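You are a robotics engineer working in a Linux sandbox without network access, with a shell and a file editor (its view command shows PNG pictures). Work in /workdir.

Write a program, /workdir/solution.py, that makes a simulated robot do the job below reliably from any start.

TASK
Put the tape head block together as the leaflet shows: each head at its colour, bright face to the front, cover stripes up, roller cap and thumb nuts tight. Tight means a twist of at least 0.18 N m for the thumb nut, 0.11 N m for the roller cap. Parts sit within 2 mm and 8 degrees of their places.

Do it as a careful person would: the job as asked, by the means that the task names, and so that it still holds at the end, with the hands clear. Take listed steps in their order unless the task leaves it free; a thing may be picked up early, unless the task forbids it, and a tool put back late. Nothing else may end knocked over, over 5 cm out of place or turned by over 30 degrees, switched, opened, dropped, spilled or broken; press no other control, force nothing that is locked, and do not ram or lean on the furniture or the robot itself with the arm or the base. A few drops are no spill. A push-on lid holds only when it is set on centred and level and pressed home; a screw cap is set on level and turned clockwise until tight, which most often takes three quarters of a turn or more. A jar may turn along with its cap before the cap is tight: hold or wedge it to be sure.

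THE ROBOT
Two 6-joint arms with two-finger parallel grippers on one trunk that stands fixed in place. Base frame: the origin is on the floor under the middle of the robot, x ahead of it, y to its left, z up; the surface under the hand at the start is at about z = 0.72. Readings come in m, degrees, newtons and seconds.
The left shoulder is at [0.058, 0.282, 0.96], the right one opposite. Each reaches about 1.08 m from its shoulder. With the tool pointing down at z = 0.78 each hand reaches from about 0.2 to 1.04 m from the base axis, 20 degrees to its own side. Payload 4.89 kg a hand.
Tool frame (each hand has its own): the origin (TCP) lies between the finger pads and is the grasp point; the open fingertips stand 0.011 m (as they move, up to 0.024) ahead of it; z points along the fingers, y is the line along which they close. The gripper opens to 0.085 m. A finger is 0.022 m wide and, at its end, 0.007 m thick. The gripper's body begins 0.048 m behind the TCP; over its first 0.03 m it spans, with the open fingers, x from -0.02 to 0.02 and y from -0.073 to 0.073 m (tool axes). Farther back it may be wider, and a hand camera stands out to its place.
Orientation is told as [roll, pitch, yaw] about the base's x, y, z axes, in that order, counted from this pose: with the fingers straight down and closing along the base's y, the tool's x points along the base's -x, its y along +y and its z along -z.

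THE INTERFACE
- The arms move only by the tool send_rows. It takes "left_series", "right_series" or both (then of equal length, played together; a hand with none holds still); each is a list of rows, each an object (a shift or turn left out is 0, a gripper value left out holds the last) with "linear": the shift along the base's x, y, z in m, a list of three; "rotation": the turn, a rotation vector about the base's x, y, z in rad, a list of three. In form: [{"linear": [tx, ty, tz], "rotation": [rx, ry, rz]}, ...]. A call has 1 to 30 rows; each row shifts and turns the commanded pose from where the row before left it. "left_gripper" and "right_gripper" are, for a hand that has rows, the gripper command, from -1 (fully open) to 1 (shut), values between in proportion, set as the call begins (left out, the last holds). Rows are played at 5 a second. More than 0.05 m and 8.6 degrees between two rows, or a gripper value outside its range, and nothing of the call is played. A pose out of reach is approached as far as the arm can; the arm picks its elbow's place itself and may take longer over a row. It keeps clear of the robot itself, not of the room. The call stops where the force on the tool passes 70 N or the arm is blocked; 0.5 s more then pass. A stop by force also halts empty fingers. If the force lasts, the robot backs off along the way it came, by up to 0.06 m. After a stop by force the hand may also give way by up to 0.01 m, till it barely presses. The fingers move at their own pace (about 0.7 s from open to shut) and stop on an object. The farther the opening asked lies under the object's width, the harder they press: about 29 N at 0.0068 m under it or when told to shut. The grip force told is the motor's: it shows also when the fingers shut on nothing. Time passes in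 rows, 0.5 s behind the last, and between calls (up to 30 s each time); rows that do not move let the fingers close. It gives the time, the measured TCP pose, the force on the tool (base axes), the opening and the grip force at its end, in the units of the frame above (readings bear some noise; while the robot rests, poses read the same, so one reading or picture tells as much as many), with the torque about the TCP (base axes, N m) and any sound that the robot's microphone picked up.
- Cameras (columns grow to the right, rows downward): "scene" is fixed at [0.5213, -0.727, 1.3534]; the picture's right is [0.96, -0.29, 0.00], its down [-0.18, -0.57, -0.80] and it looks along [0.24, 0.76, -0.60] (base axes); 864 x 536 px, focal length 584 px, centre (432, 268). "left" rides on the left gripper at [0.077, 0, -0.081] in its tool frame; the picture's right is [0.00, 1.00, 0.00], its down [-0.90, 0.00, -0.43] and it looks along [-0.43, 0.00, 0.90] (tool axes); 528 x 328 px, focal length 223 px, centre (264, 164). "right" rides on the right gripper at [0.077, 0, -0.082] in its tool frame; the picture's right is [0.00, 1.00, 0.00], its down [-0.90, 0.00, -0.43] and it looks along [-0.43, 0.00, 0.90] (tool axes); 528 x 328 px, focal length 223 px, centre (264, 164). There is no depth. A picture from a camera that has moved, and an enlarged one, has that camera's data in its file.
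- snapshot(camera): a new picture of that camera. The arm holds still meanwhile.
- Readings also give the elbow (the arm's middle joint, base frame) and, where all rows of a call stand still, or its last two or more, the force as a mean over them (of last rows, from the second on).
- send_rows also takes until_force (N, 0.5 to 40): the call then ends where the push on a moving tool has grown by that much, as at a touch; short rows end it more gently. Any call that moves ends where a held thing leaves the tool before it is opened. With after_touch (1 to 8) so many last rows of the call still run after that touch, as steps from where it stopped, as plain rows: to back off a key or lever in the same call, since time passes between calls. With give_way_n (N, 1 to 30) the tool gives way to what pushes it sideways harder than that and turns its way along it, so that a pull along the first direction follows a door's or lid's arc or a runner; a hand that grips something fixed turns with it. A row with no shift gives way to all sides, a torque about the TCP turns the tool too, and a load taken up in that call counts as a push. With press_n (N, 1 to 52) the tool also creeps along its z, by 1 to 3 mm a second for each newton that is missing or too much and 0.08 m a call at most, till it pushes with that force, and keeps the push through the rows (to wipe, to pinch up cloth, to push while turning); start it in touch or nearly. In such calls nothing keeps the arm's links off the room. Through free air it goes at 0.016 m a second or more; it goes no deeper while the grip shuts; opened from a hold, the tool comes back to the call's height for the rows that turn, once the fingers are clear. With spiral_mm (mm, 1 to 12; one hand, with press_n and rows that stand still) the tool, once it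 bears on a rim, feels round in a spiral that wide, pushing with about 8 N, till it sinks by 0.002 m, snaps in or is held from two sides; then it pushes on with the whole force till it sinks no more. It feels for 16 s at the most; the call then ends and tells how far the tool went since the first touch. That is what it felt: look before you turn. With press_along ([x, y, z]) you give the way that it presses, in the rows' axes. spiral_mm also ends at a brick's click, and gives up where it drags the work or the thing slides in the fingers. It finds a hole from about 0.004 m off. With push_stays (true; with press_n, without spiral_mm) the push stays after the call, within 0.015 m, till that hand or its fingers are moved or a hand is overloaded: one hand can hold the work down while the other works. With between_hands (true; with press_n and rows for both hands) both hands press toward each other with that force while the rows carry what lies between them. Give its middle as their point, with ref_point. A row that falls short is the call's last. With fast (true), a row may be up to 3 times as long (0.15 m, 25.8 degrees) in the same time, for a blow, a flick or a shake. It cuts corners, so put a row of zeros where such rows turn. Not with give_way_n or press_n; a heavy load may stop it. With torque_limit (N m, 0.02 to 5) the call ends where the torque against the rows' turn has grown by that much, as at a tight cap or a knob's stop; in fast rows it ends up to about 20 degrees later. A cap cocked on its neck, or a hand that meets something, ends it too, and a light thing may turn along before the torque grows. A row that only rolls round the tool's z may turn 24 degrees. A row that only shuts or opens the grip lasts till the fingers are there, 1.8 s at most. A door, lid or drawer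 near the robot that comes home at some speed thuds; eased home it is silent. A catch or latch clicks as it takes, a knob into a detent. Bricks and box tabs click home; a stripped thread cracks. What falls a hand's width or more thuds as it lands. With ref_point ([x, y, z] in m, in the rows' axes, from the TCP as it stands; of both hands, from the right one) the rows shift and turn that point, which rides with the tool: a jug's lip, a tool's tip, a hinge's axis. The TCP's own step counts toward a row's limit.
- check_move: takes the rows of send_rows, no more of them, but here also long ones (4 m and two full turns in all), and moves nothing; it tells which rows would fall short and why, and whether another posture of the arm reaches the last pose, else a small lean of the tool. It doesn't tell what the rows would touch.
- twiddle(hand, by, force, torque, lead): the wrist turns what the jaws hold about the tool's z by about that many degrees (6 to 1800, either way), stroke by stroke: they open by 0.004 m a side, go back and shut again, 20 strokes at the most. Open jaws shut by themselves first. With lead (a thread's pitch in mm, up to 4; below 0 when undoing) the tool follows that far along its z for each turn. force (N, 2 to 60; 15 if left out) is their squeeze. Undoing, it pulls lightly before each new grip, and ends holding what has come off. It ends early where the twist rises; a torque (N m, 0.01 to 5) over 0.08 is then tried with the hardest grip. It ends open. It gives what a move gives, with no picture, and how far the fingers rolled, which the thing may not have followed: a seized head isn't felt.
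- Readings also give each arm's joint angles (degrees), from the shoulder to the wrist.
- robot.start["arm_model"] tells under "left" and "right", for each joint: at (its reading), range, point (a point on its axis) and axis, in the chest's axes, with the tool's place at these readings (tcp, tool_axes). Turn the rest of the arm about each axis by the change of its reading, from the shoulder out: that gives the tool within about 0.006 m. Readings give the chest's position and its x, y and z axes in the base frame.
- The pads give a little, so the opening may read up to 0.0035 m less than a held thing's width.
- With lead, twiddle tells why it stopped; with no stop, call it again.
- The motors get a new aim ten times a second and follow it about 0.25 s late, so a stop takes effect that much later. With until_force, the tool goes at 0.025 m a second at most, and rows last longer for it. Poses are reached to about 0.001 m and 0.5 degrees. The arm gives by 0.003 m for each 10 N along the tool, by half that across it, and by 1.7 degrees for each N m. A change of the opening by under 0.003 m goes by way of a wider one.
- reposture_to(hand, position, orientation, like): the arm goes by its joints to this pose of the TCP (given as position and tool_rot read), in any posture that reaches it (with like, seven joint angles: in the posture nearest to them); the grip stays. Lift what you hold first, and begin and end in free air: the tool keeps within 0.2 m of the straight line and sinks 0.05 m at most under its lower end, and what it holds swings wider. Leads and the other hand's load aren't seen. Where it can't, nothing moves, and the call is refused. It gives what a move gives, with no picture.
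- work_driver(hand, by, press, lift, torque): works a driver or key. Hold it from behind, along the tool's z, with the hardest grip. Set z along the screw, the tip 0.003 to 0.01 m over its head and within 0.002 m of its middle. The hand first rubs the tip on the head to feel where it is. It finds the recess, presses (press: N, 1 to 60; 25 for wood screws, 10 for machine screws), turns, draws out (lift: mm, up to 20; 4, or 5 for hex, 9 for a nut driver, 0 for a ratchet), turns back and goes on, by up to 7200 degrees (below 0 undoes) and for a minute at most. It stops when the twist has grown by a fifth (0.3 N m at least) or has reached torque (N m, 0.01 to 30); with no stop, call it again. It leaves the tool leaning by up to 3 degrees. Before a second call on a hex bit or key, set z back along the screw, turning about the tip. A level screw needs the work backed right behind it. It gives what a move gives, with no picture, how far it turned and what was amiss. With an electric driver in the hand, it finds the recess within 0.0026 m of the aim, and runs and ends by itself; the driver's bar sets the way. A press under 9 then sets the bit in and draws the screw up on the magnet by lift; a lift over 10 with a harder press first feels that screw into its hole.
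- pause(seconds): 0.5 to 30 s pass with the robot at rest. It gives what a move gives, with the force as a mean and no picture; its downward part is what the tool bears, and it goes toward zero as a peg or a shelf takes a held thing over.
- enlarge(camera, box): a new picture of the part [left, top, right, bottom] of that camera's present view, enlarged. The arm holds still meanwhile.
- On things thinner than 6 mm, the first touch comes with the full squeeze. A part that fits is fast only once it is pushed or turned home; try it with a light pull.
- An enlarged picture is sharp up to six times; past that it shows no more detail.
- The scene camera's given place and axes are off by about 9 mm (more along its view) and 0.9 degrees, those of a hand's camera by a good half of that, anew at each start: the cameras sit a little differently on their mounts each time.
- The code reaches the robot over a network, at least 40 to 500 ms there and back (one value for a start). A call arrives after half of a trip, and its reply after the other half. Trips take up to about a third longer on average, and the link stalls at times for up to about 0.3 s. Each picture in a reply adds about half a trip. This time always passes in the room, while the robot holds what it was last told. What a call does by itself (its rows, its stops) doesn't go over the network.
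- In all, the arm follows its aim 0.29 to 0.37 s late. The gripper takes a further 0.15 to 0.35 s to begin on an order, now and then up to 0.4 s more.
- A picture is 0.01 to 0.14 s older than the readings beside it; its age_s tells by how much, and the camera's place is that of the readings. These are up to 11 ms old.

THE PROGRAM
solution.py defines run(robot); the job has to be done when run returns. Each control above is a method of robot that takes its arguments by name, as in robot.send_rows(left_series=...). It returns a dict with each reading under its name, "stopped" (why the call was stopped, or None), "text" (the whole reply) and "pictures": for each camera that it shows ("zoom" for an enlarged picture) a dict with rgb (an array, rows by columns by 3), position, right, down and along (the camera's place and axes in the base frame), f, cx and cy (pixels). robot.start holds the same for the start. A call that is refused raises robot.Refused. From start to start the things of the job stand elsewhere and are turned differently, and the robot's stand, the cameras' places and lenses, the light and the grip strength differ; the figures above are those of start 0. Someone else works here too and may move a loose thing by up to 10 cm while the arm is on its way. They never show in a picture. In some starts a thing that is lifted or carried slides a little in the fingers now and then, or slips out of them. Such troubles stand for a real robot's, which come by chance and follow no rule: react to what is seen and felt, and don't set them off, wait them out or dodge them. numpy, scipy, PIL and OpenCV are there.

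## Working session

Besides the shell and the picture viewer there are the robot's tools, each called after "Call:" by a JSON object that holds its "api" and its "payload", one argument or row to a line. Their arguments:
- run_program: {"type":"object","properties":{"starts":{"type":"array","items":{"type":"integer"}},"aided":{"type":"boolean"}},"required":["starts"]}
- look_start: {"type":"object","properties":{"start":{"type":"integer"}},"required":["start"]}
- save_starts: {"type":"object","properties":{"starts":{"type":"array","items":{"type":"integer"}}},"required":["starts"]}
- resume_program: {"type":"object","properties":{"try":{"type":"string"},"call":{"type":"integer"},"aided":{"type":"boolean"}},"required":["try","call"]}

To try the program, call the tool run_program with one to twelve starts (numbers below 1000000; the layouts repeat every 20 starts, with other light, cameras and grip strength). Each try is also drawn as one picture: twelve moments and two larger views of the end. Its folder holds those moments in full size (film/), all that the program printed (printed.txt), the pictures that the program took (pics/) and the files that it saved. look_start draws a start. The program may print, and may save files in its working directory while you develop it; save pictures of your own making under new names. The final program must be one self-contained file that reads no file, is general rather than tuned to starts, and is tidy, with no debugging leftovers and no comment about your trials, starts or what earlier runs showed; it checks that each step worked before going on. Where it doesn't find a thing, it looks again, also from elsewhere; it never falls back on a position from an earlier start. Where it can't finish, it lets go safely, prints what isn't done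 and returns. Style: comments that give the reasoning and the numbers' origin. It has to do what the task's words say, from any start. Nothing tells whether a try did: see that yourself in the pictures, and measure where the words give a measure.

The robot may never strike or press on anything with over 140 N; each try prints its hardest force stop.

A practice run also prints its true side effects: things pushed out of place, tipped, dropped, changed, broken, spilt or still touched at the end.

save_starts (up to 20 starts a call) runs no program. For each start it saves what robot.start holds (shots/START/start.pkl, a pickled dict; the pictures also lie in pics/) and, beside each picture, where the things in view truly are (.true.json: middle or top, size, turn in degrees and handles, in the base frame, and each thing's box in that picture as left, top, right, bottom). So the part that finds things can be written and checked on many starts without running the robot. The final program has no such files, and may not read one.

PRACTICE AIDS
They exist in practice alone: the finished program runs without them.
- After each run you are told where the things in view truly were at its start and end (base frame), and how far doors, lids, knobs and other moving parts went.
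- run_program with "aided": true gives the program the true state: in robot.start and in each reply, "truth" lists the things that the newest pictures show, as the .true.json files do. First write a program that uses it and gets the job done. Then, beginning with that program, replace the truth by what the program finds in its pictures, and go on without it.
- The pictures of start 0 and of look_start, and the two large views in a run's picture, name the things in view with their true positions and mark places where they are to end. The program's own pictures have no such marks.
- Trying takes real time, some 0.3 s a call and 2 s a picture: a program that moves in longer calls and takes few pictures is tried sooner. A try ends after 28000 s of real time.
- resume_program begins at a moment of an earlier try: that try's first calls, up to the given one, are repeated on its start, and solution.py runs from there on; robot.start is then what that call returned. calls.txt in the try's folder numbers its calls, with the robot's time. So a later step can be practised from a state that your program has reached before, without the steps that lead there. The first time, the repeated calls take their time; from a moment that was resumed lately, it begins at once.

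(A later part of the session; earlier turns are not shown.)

View /workdir/runs/032_start810/film.png

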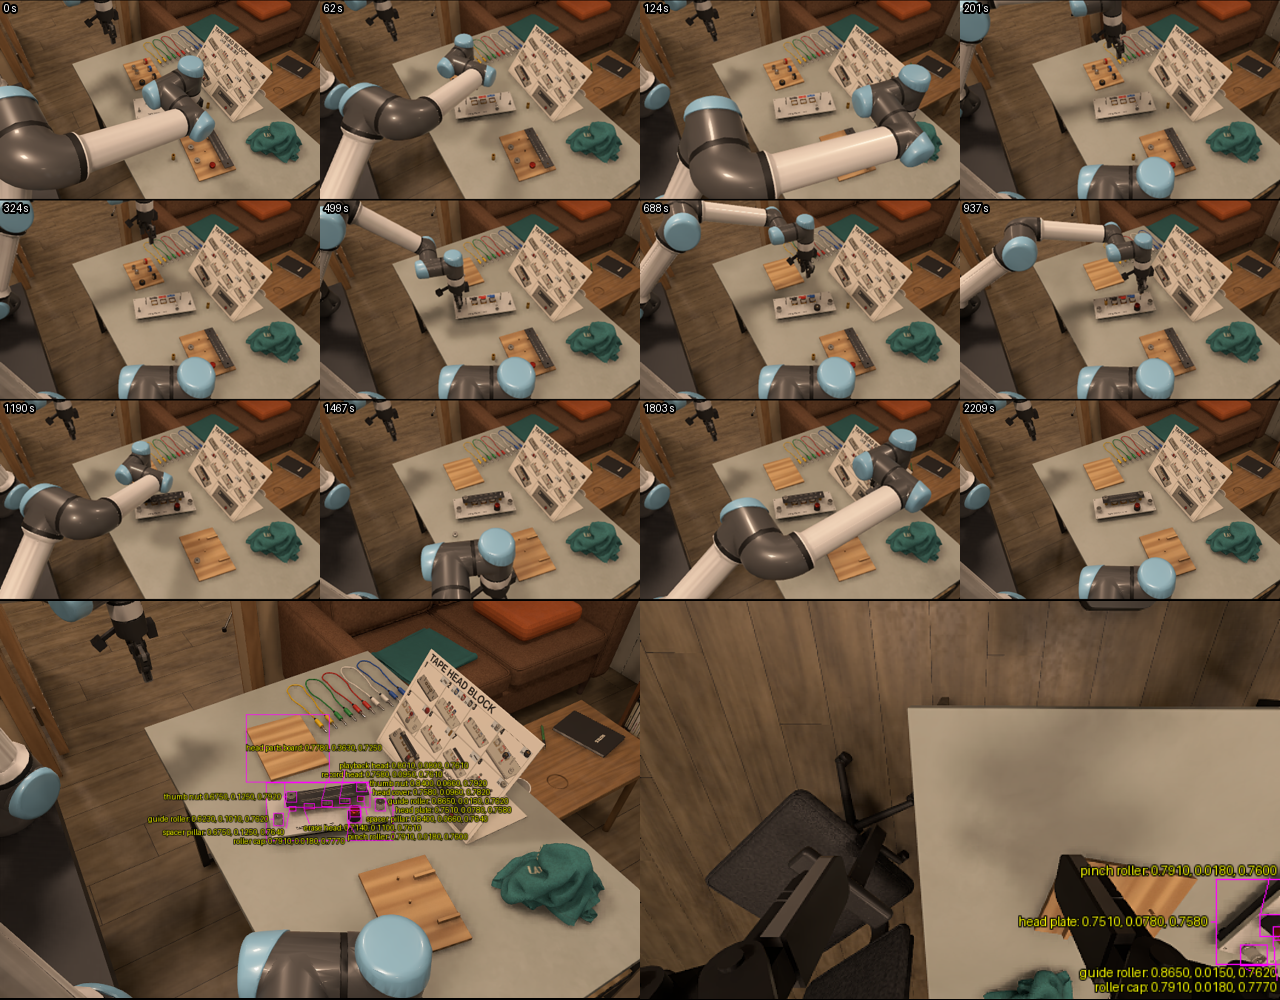

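```bash
cd /workdir && sed -n 460,530p runs/032_start810/calls.txt | tr '\n' ';'; echo; ls runs/032_start810/pics/*.png | sed 's/.*\///' | tr '\n' ' ' | cut -c1500-; ls src dev; wc -l src/*.py
```

```text
460 1057.5 s send_rows;461 1123.9 s twiddle;462 1189.9 s twiddle;463 1227.3 s twiddle;464 1230.6 s send_rows;465 1231.1 s enlarge;466 1234.1 s send_rows;467 1234.6 s enlarge;468 1238.5 s send_rows;469 1238.9 s enlarge;470 1243.8 s send_rows;471 1244.3 s enlarge;472 1246.2 s send_rows;473 1249.2 s send_rows;474 1251.1 s send_rows;475 1251.6 s enlarge;476 1253.5 s send_rows;477 1257.3 s send_rows;478 1260.8 s send_rows;479 1262.5 s send_rows;480 1265.8 s send_rows;481 1266.3 s enlarge;482 1269.5 s send_rows;483 1270.1 s enlarge;484 1275.5 s send_rows;485 1276.0 s enlarge;486 1279.0 s send_rows;487 1279.5 s enlarge;488 1287.5 s send_rows;489 1291.5 s send_rows;490 1293.8 s send_rows;491 1294.3 s enlarge;492 1295.6 s enlarge;493 1296.7 s enlarge;494 1297.7 s enlarge;495 1299.0 s enlarge;496 1300.3 s enlarge;497 1301.3 s enlarge;498 1302.5 s enlarge;499 1304.3 s enlarge;500 1307.7 s send_rows;501 1308.2 s enlarge;502 1311.4 s send_rows;503 1311.8 s enlarge;504 1316.7 s send_rows;505 1317.1 s enlarge;506 1320.3 s send_rows;507 1320.8 s enlarge;508 1328.6 s send_rows;509 1329.0 s enlarge;510 1332.3 s send_rows;511 1332.8 s enlarge;512 1338.6 s send_rows;513 1340.0 s send_rows;514 1340.5 s enlarge;515 1342.2 s enlarge;516 1345.0 s enlarge;517 1346.2 s enlarge;518 1347.6 s enlarge;519 1349.0 s enlarge;520 1350.1 s enlarge;521 1351.7 s enlarge;522 1353.5 s enlarge;523 1356.4 s send_rows;524 1356.9 s enlarge;525 1360.0 s send_rows;526 1360.5 s enlarge;527 1366.8 s send_rows;528 1367.2 s enlarge;529 1370.4 s send_rows;530 1370.9 s enlarge;
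3_zoom.png 245_zoom.png 247_zoom.png 250_zoom.png 254_zoom.png 257_zoom.png 259_zoom.png 269_zoom.png 271_zoom.png 274_zoom.png 276_zoom.png 280_zoom.png 283_zoom.png 285_zoom.png 295_zoom.png 297_zoom.png 299_zoom.png 301_zoom.png 305_zoom.png 308_zoom.png 310_zoom.png 317_zoom.png 320_zoom.png 322_zoom.png 324_zoom.png 329_zoom.png 332_zoom.png 334_zoom.png 340_zoom.png 342_zoom.png 344_zoom.png 346_zoom.png 348_zoom.png 352_zoom.png 353_zoom.png 354_zoom.png 355_zoom.png 356_zoom.png 357_zoom.png 358_zoom.png 359_zoom.png 360_zoom.png 362_zoom.png 364_zoom.png 366_zoom.png 371_zoom.png 374_zoom.png 376_zoom.png 383_zoom.png 385_zoom.png 388_zoom.png 391_zoom.png 395_zoom.png 398_zoom.png 400_zoom.png 413_zoom.png 415_zoom.png 417_zoom.png 419_zoom.png 423_zoom.png 426_zoom.png 428_zoom.png 436_zoom.png 438_zoom.png 440_zoom.png 443_zoom.png 447_zoom.png 450_zoom.png 452_zoom.png 460_zoom.png 462_zoom.png 464_zoom.png 467_zoom.png 473_zoom.png 477_zoom.png 479_zoom.png 488_zoom.png 490_zoom.png 492_zoom.png 494_zoom.png 496_zoom.png 501_zoom.png 505_zoom.png 507_zoom.png 520_zoom.png 522_zoom.png 524_zoom.png 526_zoom.png 530_zoom.png 537_zoom.png 539_zoom.png 541_zoom.png 543_zoom.png 547_zoom.png 548_zoom.png 549_zoom.png 550_zoom.png 551_zoom.png 552_zoom.png 553_zoom.png 554_zoom.png 555_zoom.png 557_zoom.png 559_zoom.png 561_zoom.png 564_zoom.png 566_zoom.png 568_zoom.png 571_zoom.png 572_zoom.png 573_zoom.png 574_zoom.png 575_zoom.png 576_zoom.png 577_zoom.png 578_zoom.png 579_zoom.png 581_zoom.png 583_zoom.png 585_zoom.png 587_zoom.png 589_zoom.png 591_zoom.png 593_zoom.png 596_zoom.png 598_zoom.png 600_zoom.png 602_zoom.png 604_zoom.png 606_zoom.png 608_zoom.png 612_zoom.png 613_zoom.png 614_zoom.png 615_zoom.png 616_zoom.png 617_zoom.png 618_zoom.png 619_zoom.png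 620_zoom.png 622_zoom.png 624_zoom.png 627_zoom.png 629_zoom.png 633_zoom.png 634_zoom.png 635_zoom.png 636_zoom.png 637_zoom.png 638_zoom.png 642_zoom.png 643_zoom.png 644_zoom.png 645_zoom.png 646_zoom.png 647_zoom.png 648_zoom.png 649_zoom.png 650_zoom.png 654_zoom.png 655_zoom.png 656_zoom.png 657_zoom.png 658_zoom.png 659_zoom.png 661_zoom.png 663_zoom.png 666_zoom.png 667_zoom.png 668_zoom.png 670_zoom.png 671_zoom.png 672_zoom.png 673_zoom.png 674_zoom.png 675_zoom.png 677_zoom.png 679_zoom.png 681_zoom.png 683_zoom.png 685_zoom.png 687_zoom.png 689_zoom.png 691_zoom.png 693_zoom.png 695_zoom.png 697_zoom.png 699_zoom.png 701_zoom.png 704_zoom.png 707_zoom.png 708_zoom.png 709_zoom.png 711_zoom.png 713_zoom.png 715_zoom.png 717_zoom.png 720_zoom.png 721_zoom.png 722_zoom.png 726_zoom.png 727_zoom.png 728_zoom.png 729_zoom.png 730_zoom.png 731_zoom.png 732_zoom.png 733_zoom.png 734_zoom.png 737_zoom.png 738_zoom.png 739_zoom.png 743_zoom.png 744_zoom.png 747_zoom.png 749_zoom.png 750_zoom.png 751_zoom.png 752_zoom.png 753_zoom.png 754_zoom.png 755_zoom.png 756_zoom.png 758_zoom.png 760_zoom.png 762_zoom.png 764_zoom.png 766_zoom.png 768_zoom.png 770_zoom.png 772_zoom.png 776_zoom.png 777_zoom.png 778_zoom.png 780_zoom.png 782_zoom.png 785_zoom.png 786_zoom.png 787_zoom.png 788_zoom.png 789_zoom.png 790_zoom.png 792_zoom.png 793_zoom.png 794_zoom.png 796_zoom.png 798_zoom.png 800_zoom.png 802_zoom.png 806_zoom.png 807_zoom.png 808_zoom.png 811_zoom.png 814_zoom.png 815_zoom.png 816_zoom.png 818_zoom.png 820_zoom.png 824_zoom.png 825_zoom.png 826_zoom.png 828_zoom.png 830_zoom.png 833_zoom.png 835_zoom.png 838_zoom.png 841_zoom.png 842_zoom.png 843_zoom.png 845_zoom.png 847_zoom.png 849_zoom.png 851_zoom.png 853_zoom.png 855_zoom.png 858_zoom.png 863_zoom.png 866_zoom.png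 868_zoom.png 873_zoom.png 875_zoom.png 877_zoom.png 882_zoom.png 885_zoom.png 887_zoom.png 898_zoom.png 900_zoom.png 902_zoom.png 
dev:
audit.py
ba0.py
ba1.py
base.py
brief.sh
build.sh
cache.py
ctx.sh
drag.py
ends.py
exp.py
exp1.py
exp2.py
fault.py
fault2.py
final_v1.py
final_v2.py
fits_false.pkl
fits_true.pkl
ids.py
last.py
ld.py
ld7.py
ld8.py
lens005.pkl
lint.py
meas.py
mkfits.py
mkx.py
mont.py
old
pick.py
show.py
spy.py
sub.py
t_cal.py
t_cal2.py
t_closed.py
t_cover.py
t_fall.py
t_hand.py
t_insp.py
t_plan.py
t_rank.py
t_station.py
t_stripes.py
t_survey.py
t_tile.py
t_tile2.py
t_tile3.py
t_tint.py
t_tune.py
t_vis.py
tr.py
tri.py
twyaw.py
vis.py
vis0.py
wrap.py

src:
a_models.py
b_vision.py
c_hand.py
d_plan.py
e_job.py
  259 src/a_models.py
  395 src/b_vision.py
  204 src/c_hand.py
  208 src/d_plan.py
  377 src/e_job.py
 1443 total
```

```bash
cd /workdir && sed -n 1,520p solution.py
```

```text
"""Puts the tape head block together in the order of its leaflet.

Both hand cameras are calibrated on the plate's printed labels and survey the table. Things
are found by their edges, because the metal parts look anything from dark to blinding white.
Each part is looked at again from close by, gripped, measured in the fingers, lowered by feel
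and checked in its seat. A part that was moved or has slipped is searched for anew; one that
lies on its side, or that no single arm can bring, goes by way of a free spot on the table.

Lengths are in mm and angles in degrees; only the robot's own calls use m and rad.
"""
from collections import Counter
from dataclasses import dataclass, field, replace
from functools import cached_property
from itertools import product

import cv2
import numpy as np
from scipy.interpolate import RegularGridInterpolator
from scipy.spatial.transform import Rotation

# ------------------------------------------------------------------------------------------
# Shapes. A model is an array of edge points, each with the edge's direction (n x 6), in the
# thing's own frame. All sizes were measured in calibrated close-up pictures of the parts.
# ------------------------------------------------------------------------------------------

TABLE = 720.0               # from the task
BOARD = TABLE + 10.0        # top of the wooden parts boards
RAILS = BOARD + 12.0        # the cover waits on two rails
DECK = TABLE + 28.0         # top of the head plate
UP = np.array([0.0, 0.0, 1.0])


def turned(x=0.0, y=0.0, z=0.0):
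    """The matrix of a rotation vector in degrees."""
    return cv2.Rodrigues(np.radians(np.array([x, y, z], float)))[0]


def wrap(angle, period=360.0):
    return (angle + period / 2) % period - period / 2


def bearing(vector):
    return float(np.degrees(np.arctan2(vector[1], vector[0])))


def apart(a, b):
    """Distance between places, seen from above."""
    return np.linalg.norm(a[..., :2] - b[..., :2], axis=-1)


def line(a, b, step=1.8):
    """Edge points between two corners, keeping off the corners themselves."""
    a, b = np.array(a, float), np.array(b, float)
    length = np.linalg.norm(b - a)
    share = np.linspace(0, 1, max(int(length / step), 1) + 2)[1:-1, None]
    return np.hstack([a + share * (b - a), np.tile((b - a) / length, (len(share), 1))])


def rectangle(length, width, step, x=0.0, y=0.0, z=0.0):
    corners = [(x + i * length / 2, y + j * width / 2, z)
               for i, j in ((-1, -1), (1, -1), (1, 1), (-1, 1))]
    return np.vstack([line(corners[k - 1], corners[k], step) for k in range(4)])


def ring(radius, z=0.0, n=30, x=0.0, y=0.0, span=(0.0, 360.0), squash=1.0):
    a = np.radians(span[0] + (np.arange(n) + 0.5) / n * (span[1] - span[0]))
    along = np.c_[-np.sin(a), squash * np.cos(a), np.zeros(n)]
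    return np.c_[x + radius * np.cos(a), y + squash * radius * np.sin(a), np.full(n, z),
                 along / np.linalg.norm(along, axis=1, keepdims=True)]


def lifted(model, z):
    return model + [0, 0, z, 0, 0, 0]


@dataclass(frozen=True, eq=False)
class Shape:
    """A solid of stacked prisms. Heights count from its foot, its own frame from its middle."""
    size: tuple             # along its x (where the fingers hold it), y and z
    slabs: tuple            # (anticlockwise outline, bottom, top) of each prism
    marks: tuple            # further edges: holes, corners and colour borders
    bare: float             # height of it that stays below the fingertips
    period: float = 0.0     # turn after which it looks the same; 0 if it is round
    reversible: bool = False

    @cached_property
    def wires(self):
        rims = [lifted(outline, z) for outline, *ends in self.slabs for z in ends]
        return np.vstack(rims + list(self.marks))

    def edges(self, eye):
        """The edges and contours that show from a place in the shape's own frame."""
        eye = eye + UP * self.size[2] / 2
        edges, solids = [self.wires], []
        for outline, low, high in self.slabs:
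            normals = np.cross(outline[:, 3:], UP)
            offsets = (normals * outline[:, :3]).sum(1)
            solids.append((np.vstack([normals, UP, -UP]), np.r_[offsets, high, -low]))
            facing = normals @ eye - offsets
            for i in np.flatnonzero(facing * np.roll(facing, 1) < 0):
                graze = outline[i if abs(facing[i]) < abs(facing[i - 1]) else i - 1, :3]
                edges.append(line(graze + UP * low, graze + UP * high))
        edges = np.vstack(edges)
        rays = eye - edges[:, :3]
        rays /= np.linalg.norm(rays, axis=1, keepdims=True)
        shows = np.abs((rays * edges[:, 3:]).sum(1)) < 0.85     # not seen nearly end-on
        for normals, offsets in solids:
            # A ray is blocked if it enters all of a prism's half-spaces before it leaves one.
            # The prism is taken 0.15 smaller, so that it does not hide its own near edges.
            speed = rays @ normals.T + 1e-9
            crossing = (offsets - 0.15 - edges[:, :3] @ normals.T) / speed
            shows &= (np.where(speed < 0, crossing, 0).max(1)
                      > np.where(speed > 0, crossing, np.inf).min(1))
        return lifted(edges[shows], -self.size[2] / 2)


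HEAD_FACE = ring(11.8, n=18, y=-3.2, span=(180, 360), squash=0.66)     # the front is at -y
HEAD = Shape(
    (24, 22, 26.2),
    ((np.vstack([HEAD_FACE, line((11.8, -3.2, 0), (11.8, 10.8, 0)),
                 line((11.8, 10.8, 0), (-11.8, 10.8, 0)),
                 line((-11.8, 10.8, 0), (-11.8, -3.2, 0))]), 0, 26.2),),
    (line((-11.8, -3.2, 26.2), (11.8, -3.2, 26.2), 1.2), lifted(HEAD_FACE, 6.5),
     *(line((x, y, z), (x, y, 26.2)) for x in (-11.8, 11.8) for y, z in ((-3.2, 6.5), (10.8, 0)))),
    bare=11, period=360)
SPOOL = Shape((21, 21, 22), ((ring(11.6), 0, 3), (ring(10.5), 3, 19), (ring(11.6), 19, 22)),
              (ring(4.3, 0), ring(4.3, 22)), bare=3, reversible=True)
WHEEL = Shape((32, 32, 18), ((ring(15.9), 0.4, 17.6),),
              tuple(ring(r, z, 20) for r in (8, 5.35) for z in (0, 18)), bare=3, reversible=True)
KNOB = Shape((26, 26, 14), ((ring(12.5), 0, 12),), (ring(10.45, 14), ring(3.7, 0)), bare=4.5)
TUBE = Shape((16, 16, 32), ((ring(8, n=24), 0, 32),), (ring(4.4, 0, 20), ring(4.4, 32, 20)),
             bare=12, reversible=True)      # the fingertips stay above a board or its pegs
STRIPES = np.vstack([line((x, -68, 4.3), (x, 68, 4.3), 10) for x in (-15.1, -8.9, 8.9, 15.1)])
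STRIP = Shape((42, 208, 4), ((rectangle(42.3, 208.2, 5), 0, 4),),
              (*(ring(3.8, z, 16, y=y) for y in (-88, 88) for z in (0, 4)), STRIPES),
              bare=-3, period=180)
COLLARED = Shape((26, 26, 14), ((ring(7), 0, 3.2), (ring(12.1), 3.2, 13.6)),
                 (ring(3.6, 0), ring(3.6, 14)), bare=3)


@dataclass(frozen=True, eq=False)
class Kind:
    name: str
    shape: Shape
    tint: str = ""          # its paint; the unpainted and the black parts have none
    twist: float = 0.0      # N m that the task asks of a threaded part


ERASE = Kind("erase head", HEAD)
RECORD = Kind("record head", HEAD, "red")
PLAY = Kind("playback head", HEAD, "blue")
GUIDE = Kind("guide roller", SPOOL)
PINCH = Kind("pinch roller", WHEEL)
CAP = Kind("roller cap", KNOB, "red", twist=0.11)
PILLAR = Kind("spacer pillar", TUBE)
COVER = Kind("head cover", STRIP)
NUT = Kind("thumb nut", COLLARED, twist=0.18)
KINDS = (ERASE, RECORD, PLAY, GUIDE, PINCH, CAP, PILLAR, COVER, NUT)


@dataclass(frozen=True, eq=False)
class Thing:
    """A part, or the plate, as it was last seen."""
    centre: np.ndarray
    turn: np.ndarray
    kind: Kind = None
    quality: float = 0.0    # share of its model's edges that the pictures showed

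    def placed(self, model):
        """A model's points and directions in the base frame."""
        return model[:, :3] @ self.turn.T + self.centre, model[:, 3:] @ self.turn.T

    def nudged(self, change):
        return replace(self, centre=self.centre + change[:3], turn=turned(*change[3:6]) @ self.turn)

    def edges(self, view):
        return self.kind.shape.edges((view.place - self.centre) @ self.turn)

    @cached_property
    def points(self):
        shape = self.kind.shape
        return self.placed(lifted(shape.wires, -shape.size[2] / 2))[0]

    @property
    def foot(self):
        return self.points[:, 2].min()

    @property
    def yaw(self):
        return bearing(self.turn[:, 0])

    @property
    def tilt(self):
        """How far it is from upright."""
        upward = abs(self.turn[2, 2]) if self.kind.shape.reversible else self.turn[2, 2]
        return float(np.degrees(np.arccos(np.clip(upward, -1, 1))))

    @property
    def looks_round(self):
        return not self.kind.shape.period and abs(self.turn[2, 2]) > 0.7

    def standing_at(self, place):
        return replace(self, centre=place + UP * (self.centre[2] - self.foot))

    def levelled(self):
        """The pose that it falls into on level ground."""
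        nearest = np.abs(self.turn[2] / self.kind.shape.size).argmax()
        axis = np.cross(self.turn[:, nearest] * np.sign(self.turn[2, nearest]), UP)
        sine = np.linalg.norm(axis) + 1e-9
        return self.nudged(np.r_[0, 0, 0, axis / sine * np.degrees(np.arcsin(sine))])


# The plate's frame has its origin in the middle of the deck and the labels towards +y.
LABELS = np.vstack([rectangle(38, 13, 2, x, 52) for x in (-46, 0, 46)])
PLATE = np.vstack([LABELS[::2], rectangle(299, 129, 6)])


def on_plate(plate, points, margin=0.0):
    aside = np.abs((points - plate.centre) @ plate.turn[:, :2])
    return np.all(aside < np.add((150, 65), margin), axis=-1)


@dataclass(frozen=True, eq=False)
class Seat:
    """A part's place, in the plate's frame."""
    kind: Kind
    x: float
    y: float
    foot: float
    entry: float            # top of the frame or pin that the part is lowered onto
    thread: float = 0.0     # how far it is screwed down, at 1 mm a turn
    yaw: float = 0.0

    def filled(self, plate):
        """The part as it sits in this seat."""
        centre = [self.x, self.y, self.foot + self.kind.shape.size[2] / 2]
        return Thing(plate.centre + plate.turn @ centre, plate.turn @ turned(z=self.yaw), self.kind)

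    def holds(self, plate, part):
        """The task's 2 mm and 8 degrees; heights are seen less sharply, but also felt."""
        goal, period = self.filled(plate), self.kind.shape.period
        return (apart(part.centre, goal.centre) < 2 and abs(part.foot - goal.foot) < 3
                and part.tilt < 8 and (not period or abs(wrap(part.yaw - goal.yaw, period)) < 8))


SEATS = (       # in the leaflet's order
    Seat(ERASE, -46, 18, 0, 6), Seat(RECORD, 0, 18, 0, 6), Seat(PLAY, 46, 18, 0, 6),
    Seat(GUIDE, -128, -22, 3, 27.5), Seat(GUIDE, 128, -22, 3, 27.5),
    Seat(PINCH, 58, -42.7, 3, 29.5), Seat(CAP, 58, -42.7, 22, 29.5, thread=4),
    Seat(PILLAR, -88, 18, 0, 48), Seat(PILLAR, 88, 18, 0, 48), Seat(COVER, 0, 18, 32, 48, yaw=90),
    Seat(NUT, -88, 18, 37, 48, thread=6), Seat(NUT, 88, 18, 37, 48, thread=6))

FRAME = Kind("head frame", Shape((31, 29, 6), ((rectangle(31, 29, 3), 0, 6),), (), bare=0))
FRAMES = [replace(seat, kind=FRAME) for seat in SEATS if seat.kind.shape is HEAD]
FIXTURES = np.vstack([      # the tops of the deck, the head frames, the pins and the capstan
    *(rectangle(300, width, 8) for width in range(130, 0, -16)),
    *(rectangle(31, 29, 3, s.x, s.y, s.entry) for s in FRAMES),
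    *(ring(3.5, s.entry, 8, s.x, s.y) for s in SEATS if s.kind in (GUIDE, PINCH, PILLAR)),
    ring(4, 24, 8, 58, -21)])


# ------------------------------------------------------------------------------------------
# Pictures
# ------------------------------------------------------------------------------------------

# A true fit of a part finds 70 to 100 per cent of its edges, down to 50 if it lies askew or is
# partly hidden. Chance fits, as on the leaflet's drawings, get up to 63.
CLEAR, DOUBTFUL = 0.66, 0.5


@dataclass
class Lens:
    """What is learnt about one hand camera."""
    offset: np.ndarray      # its given place less the place that the tool's reading implies
    # True mount against the given one: shift (3), turn (3), and focal length in per cent.
    error: np.ndarray = field(default_factory=lambda: np.zeros(7))
    white: np.ndarray = field(default_factory=lambda: np.ones(3))


class View:
    """One picture with the geometry of the camera that took it."""

    def __init__(self, picture, lens):
        self.lens = lens
        self.rgb = cv2.GaussianBlur(np.asarray(picture["rgb"], np.float32), (0, 0), 0.8)
        self.size = np.array(self.rgb.shape[1::-1])
        self.mask = np.pad(np.ones(self.size[::-1] - 6, np.uint8), 3)   # where edges count
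        self.f = picture["f"]
        # Array indices count pixel centres, the camera's data count pixel corners.
        self.middle = np.array([picture["cx"], picture["cy"]]) - 0.5
        axes = np.column_stack([picture[k] for k in ("right", "down", "along")])
        self.given_axes = Rotation.from_matrix(axes).as_matrix()
        self.given_place = 1000 * np.asarray(picture["position"]) - lens.offset

    @cached_property
    def slopes(self):
        return slopes_of(self.rgb)

    def camera(self):
        error = self.lens.error
        return (self.given_place + self.given_axes @ error[:3],
                self.given_axes @ turned(*error[3:6]), self.f * (1 + error[6] / 100))

    @property
    def place(self):
        return self.camera()[0]

    def project(self, points):
        place, axes, f = self.camera()
        seen = (points - place) @ axes
        return self.middle + f * seen[..., :2] / np.maximum(seen[..., 2:], 1.0)

    def on_level(self, pixel, z):
        """Where the ray through a pixel meets the height z."""
        place, axes, f = self.camera()
        ray = axes @ np.r_[(pixel - self.middle) / f, 1]
        return place + ray * (z - place[2]) / ray[2]

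    def shows(self, pixels):
        at = np.clip(np.rint(pixels), 0, self.size - 1).astype(int)
        return self.mask[at[..., 1], at[..., 0]] > 0

    def ignore(self, thing):
        """Keeps the edges of a thing that is accounted for out of further searches."""
        pixels = self.project(thing.points)
        if self.shows(pixels).any():
            hull = cv2.convexHull(pixels.astype(np.int32))
            cv2.fillConvexPoly(self.mask, hull, 0)
            cv2.polylines(self.mask, [hull], True, 0, int(4 / self.pixel_size(thing.centre)) + 1)

    def pixel_size(self, point):
        place, axes, f = self.camera()
        return max(float((point - place) @ axes[:, 2]), 1.0) / f

    def colours(self, points):
        """The colours at these points without the camera's cast, which clipped glare lacks."""
        raw = sample(self.rgb, self.project(points)[None])[0]
        return np.where(raw.min(1, keepdims=True) > 210, raw, raw / self.lens.white)

    def grain(self, around, half, cell):
        """Which way the edges run in a square of 2 * half + 1 cells, as seen from above.

        Directions are told as doubled angles, so it does not matter which side of an edge is
        the brighter; their length goes from 0 (no edge) to 1 (a clear one).
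        """
        x, y = np.meshgrid(*[cell / 3 * np.arange(-3 * half, 3 * half + 1)] * 2)
        pixels = self.project(around + np.dstack([x, y, 0 * x]))
        fine = sample(self.rgb, pixels)
        # Taking off a blurred copy leaves the sharp edges, without highlights and shadows.
        gx, gy = slopes_of(fine - cv2.GaussianBlur(fine, (0, 0), 3))
        xx, yy, xy = (gx * gx).sum(2), (gy * gy).sum(2), (gx * gy).sum(2)
        weight = self.shows(pixels) / (xx + yy + 2.5 ** 2)      # weaker slopes are noise
        grain = np.dstack([(xx - yy) * weight, 2 * xy * weight])
        grain = cv2.GaussianBlur(grain, (0, 0), 2)[::3, ::3]
        return grain / (np.linalg.norm(grain, axis=2, keepdims=True) + 0.2)


def slopes_of(image):
    return [cv2.Sobel(image, -1, i, 1 - i, scale=1 / 8) for i in (1, 0)]


def sample(image, pixels):
    pixels = pixels.astype(np.float32)
    return cv2.remap(image, pixels[..., 0], pixels[..., 1], cv2.INTER_CUBIC,
                     borderMode=cv2.BORDER_REPLICATE)


def search(views, guesses, edges_of, span, cell, rise=0.0):
    """Slides guesses, which differ only in their turn, to where their edges fit best.

    They may move by span to all sides and, with two views, by rise up or down. Returns them
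    with the best first.
    """
    around = guesses[0].centre
    heights = np.arange(-rise, rise + 1, 2 * cell) if len(views) > 1 else np.zeros(1)
    steps = int(span / cell)
    radius = np.linalg.norm(edges_of(guesses[0], views[0])[:, :3], axis=1).max()
    half = int(1.25 * radius / cell) + 2
    prepared = []
    for view in views:
        eye = view.place - around
        # A thing that stands higher shows farther from the camera's foot.
        shifts = np.rint(np.outer(heights / (heights - eye[2]), eye[:2]) / cell).astype(int)
        margin = np.abs(shifts).max()
        prepared.append((view, eye, shifts + margin,
                         view.grain(around, steps + margin + half, cell)))
    found = []
    for guess in guesses:
        total = 0
        for view, eye, shifts, grain in prepared:
            points, along = guess.placed(edges_of(guess, view))
            points, along = (p[:, :2] - p[:, 2:] * eye[:2] / eye[2]
                             for p in (points - around, along))
            column, row = np.clip(np.rint(points / cell).astype(int) + half, 0, 2 * half).T
            doubled = 2 * np.arctan2(along[:, 0], -along[:, 1])
            pattern = np.zeros((2 * half + 1, 2 * half + 1, 2), np.float32)
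            np.add.at(pattern, (row, column), np.c_[np.cos(doubled), np.sin(doubled)] / len(row))
            if np.linalg.eigvalsh(np.cov(points.T))[0] < 5 ** 2:
                pattern /= 2        # seen edge-on, a flat thing would fit any straight line
            score = cv2.matchTemplate(grain, pattern, cv2.TM_CCORR)
            total = total + np.array([score[j:j + 2 * steps + 1, i:i + 2 * steps + 1]
                                      for i, j in shifts]) / len(views)
        level, row, column = np.unravel_index(total.argmax(), total.shape)
        aside = cell * np.array([column - steps, row - steps]) * (1 - heights[level] / eye[2])
        found.append(replace(guess, centre=around + np.r_[aside, heights[level]],
                             quality=float(total.max())))
    return sorted(found, key=lambda thing: -thing.quality)


def find_edges(view, points, along, reach):
    """For each model point, the strongest like-running edge within reach (pixels).

    Returns the edges' pixels, their normals, and which of them were found.
    """
    pixels = view.project(points)
    tangent = view.project(points + 0.1 * along) - pixels
    tangent /= np.linalg.norm(tangent, axis=1, keepdims=True) + 1e-9
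    normal = tangent[:, ::-1] * [1, -1]
    steps = np.arange(-int(2 * reach) - 1, int(2 * reach) + 2) / 2
    across = pixels[:, None] + steps[:, None] * normal[:, None]
    gx, gy = (sample(slope, across) for slope in view.slopes)
    strength, askew = (np.linalg.norm(gx * d[:, :1, None] + gy * d[:, 1:, None], axis=2)
                       for d in (normal, tangent))
    before, here, after = strength[:, :-2], strength[:, 1:-1], strength[:, 2:]
    # A peak of the slope, above the noise (3 grey levels a pixel), within 35 degrees.
    peak = (here >= before) & (here > after) & (here > 3) & (askew[:, 1:-1] < 0.7 * here)
    merit = peak * np.sqrt(here) * np.exp(-0.5 * (steps[1:-1] / reach) ** 2)
    at = np.arange(len(points)), merit.argmax(1)
    bend = np.minimum(before[at] - 2 * here[at] + after[at], -1e-6)
    shift = steps[1:-1][at[1]] + 0.25 * (before[at] - after[at]) / bend
    return pixels + shift[:, None] * normal, normal, peak[at] & view.shows(pixels)


def align(views, draw, slack, reaches):
    """Finds the values, starting from zeros, for which draw(values, view) lies on the edges.

    slack is how large each value may be expected to be (0: fixed), reaches are the ever smaller
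    search distances in mm. Returns the values and the share of the drawn points that have an
    edge within the last of them.
    """
    values, free = np.zeros(len(slack)), np.flatnonzero(slack)
    # Edges are good to about 0.3 pixels, which sets the weight of the first guess.
    pull = np.diag((0.3 / np.asarray(slack, float)[free]) ** 2)

    def observe(reach):
        for view in views:
            points, along = draw(values, view)
            reach_px = np.clip(reach / view.pixel_size(points.mean(0)), 0.9, 60)
            yield (view, reach_px) + find_edges(view, points, along, reach_px)

    def misses(trial):
        return np.concatenate([((view.project(draw(trial, view)[0]) - edge) * normal).sum(1)[found]
                               for view, _, edge, normal, found in seen])

    for reach in reaches[:-1]:
        seen = list(observe(reach))
        scale = np.concatenate([np.full(s[4].sum(), max(s[1] / 3, 0.4)) for s in seen])
        miss = misses(values)
        slope = np.column_stack([(misses(values + 0.01 * np.eye(len(values))[i]) - miss) / 0.01
                                 for i in free])
        step = np.zeros(len(free))
        for _ in range(4):      # Cauchy weights: stray edges count for little
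            weighted = slope.T / (1 + ((miss + slope @ step) / scale) ** 2)
            step = -np.linalg.solve(weighted @ slope + pull, weighted @ miss + pull @ values[free])
        values[free] += step
    return values, float(np.mean(np.concatenate([s[4] for s in observe(reaches[-1])])))


def refine(views, part, rise=0.0, tip=0.0):
    """Fits a part from a rough pose; rise and tip are the doubts about its height and tilt."""
    for reaches in ((2.0, 1.5, 1.0, 1.0), (1.0, 0.7, 0.5, 0.4)):
        models = {view: part.edges(view) for view in views}
        change, quality = align(views, lambda v, view: part.nudged(v).placed(models[view]),
                                (5, 5, rise, tip, tip, 3), reaches)
        part = replace(part.nudged(change), quality=quality)
    return part


def tint_of(views, part):
    """The paint on a part. Colour ratios outlast dim light and a good deal of glare."""
    inner = np.vstack([part.centre + share * (part.points - part.centre) for share in (0.5, 0.8)])
    colours = np.vstack([view.colours(inner) for view in views])
    red, green, blue = np.log(np.maximum(colours, 0) + 5).T
    # Even with its bright face up, a head shows its paint on a seventh of these points.
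    shares = {"": 0.08 if part.kind.shape is HEAD else 0.2, "blue": np.mean(blue - red > 0.3),
              "red": np.mean((red - green > 0.4) & (red - green > 2 * (green - blue)))}
    return max(shares, key=shares.get)


def stripes_seen(views, cover):
    """The share of the cover's stripes that the best view shows; its underside is plain."""
    points, along = cover.placed(lifted(STRIPES, -STRIP.size[2] / 2))
    return max(find_edges(view, points, along, 2)[2].mean() for view in views)


def resting_turns(shape, fallen):
    """The ways in which a part may rest: upright, or after a fall on any of its sides."""
    rests = [(0, 0)]
    if fallen and not shape.reversible:
        rests += [(180, 0)]
    if shape is HEAD and fallen:
        rests += [(90, 0), (-90, 0), (0, 90), (0, -90)]
    elif shape is STRIP and fallen:     # with one long edge on a board or a rail
        rests += [(0, roll) for roll in (-45, -30, -15, 15, 30, 45)]
    elif not shape.period and (fallen or shape is TUBE):    # the slim pillars topple easily
        rests += [(90, 0)]
    turns = []
    for rest in rests:
        period = shape.period or (1 if rest[0] != 90 else 180 if shape.reversible else 360)
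        yaws = np.arange(0, period, 290 / max(shape.size))      # a step moves its ends by 2.5 mm
        turns += [turned(z=yaw) @ turned(*rest) for yaw in yaws]
    return turns


def best_fit(views, guesses, span, rise=0.0, tip=0.0):
    """The best of the guesses at a part, after they were slid into place and refined."""
    cell = max(0.8, 2 * views[0].pixel_size(guesses[0].centre))
    rough = search(views, guesses, Thing.edges, span, cell, rise)
    rough = rough[:5] + [part for part in rough[5:] if part.turn is guesses[0].turn]
    # Once more, now with the size and perspective that go with the place found.
```

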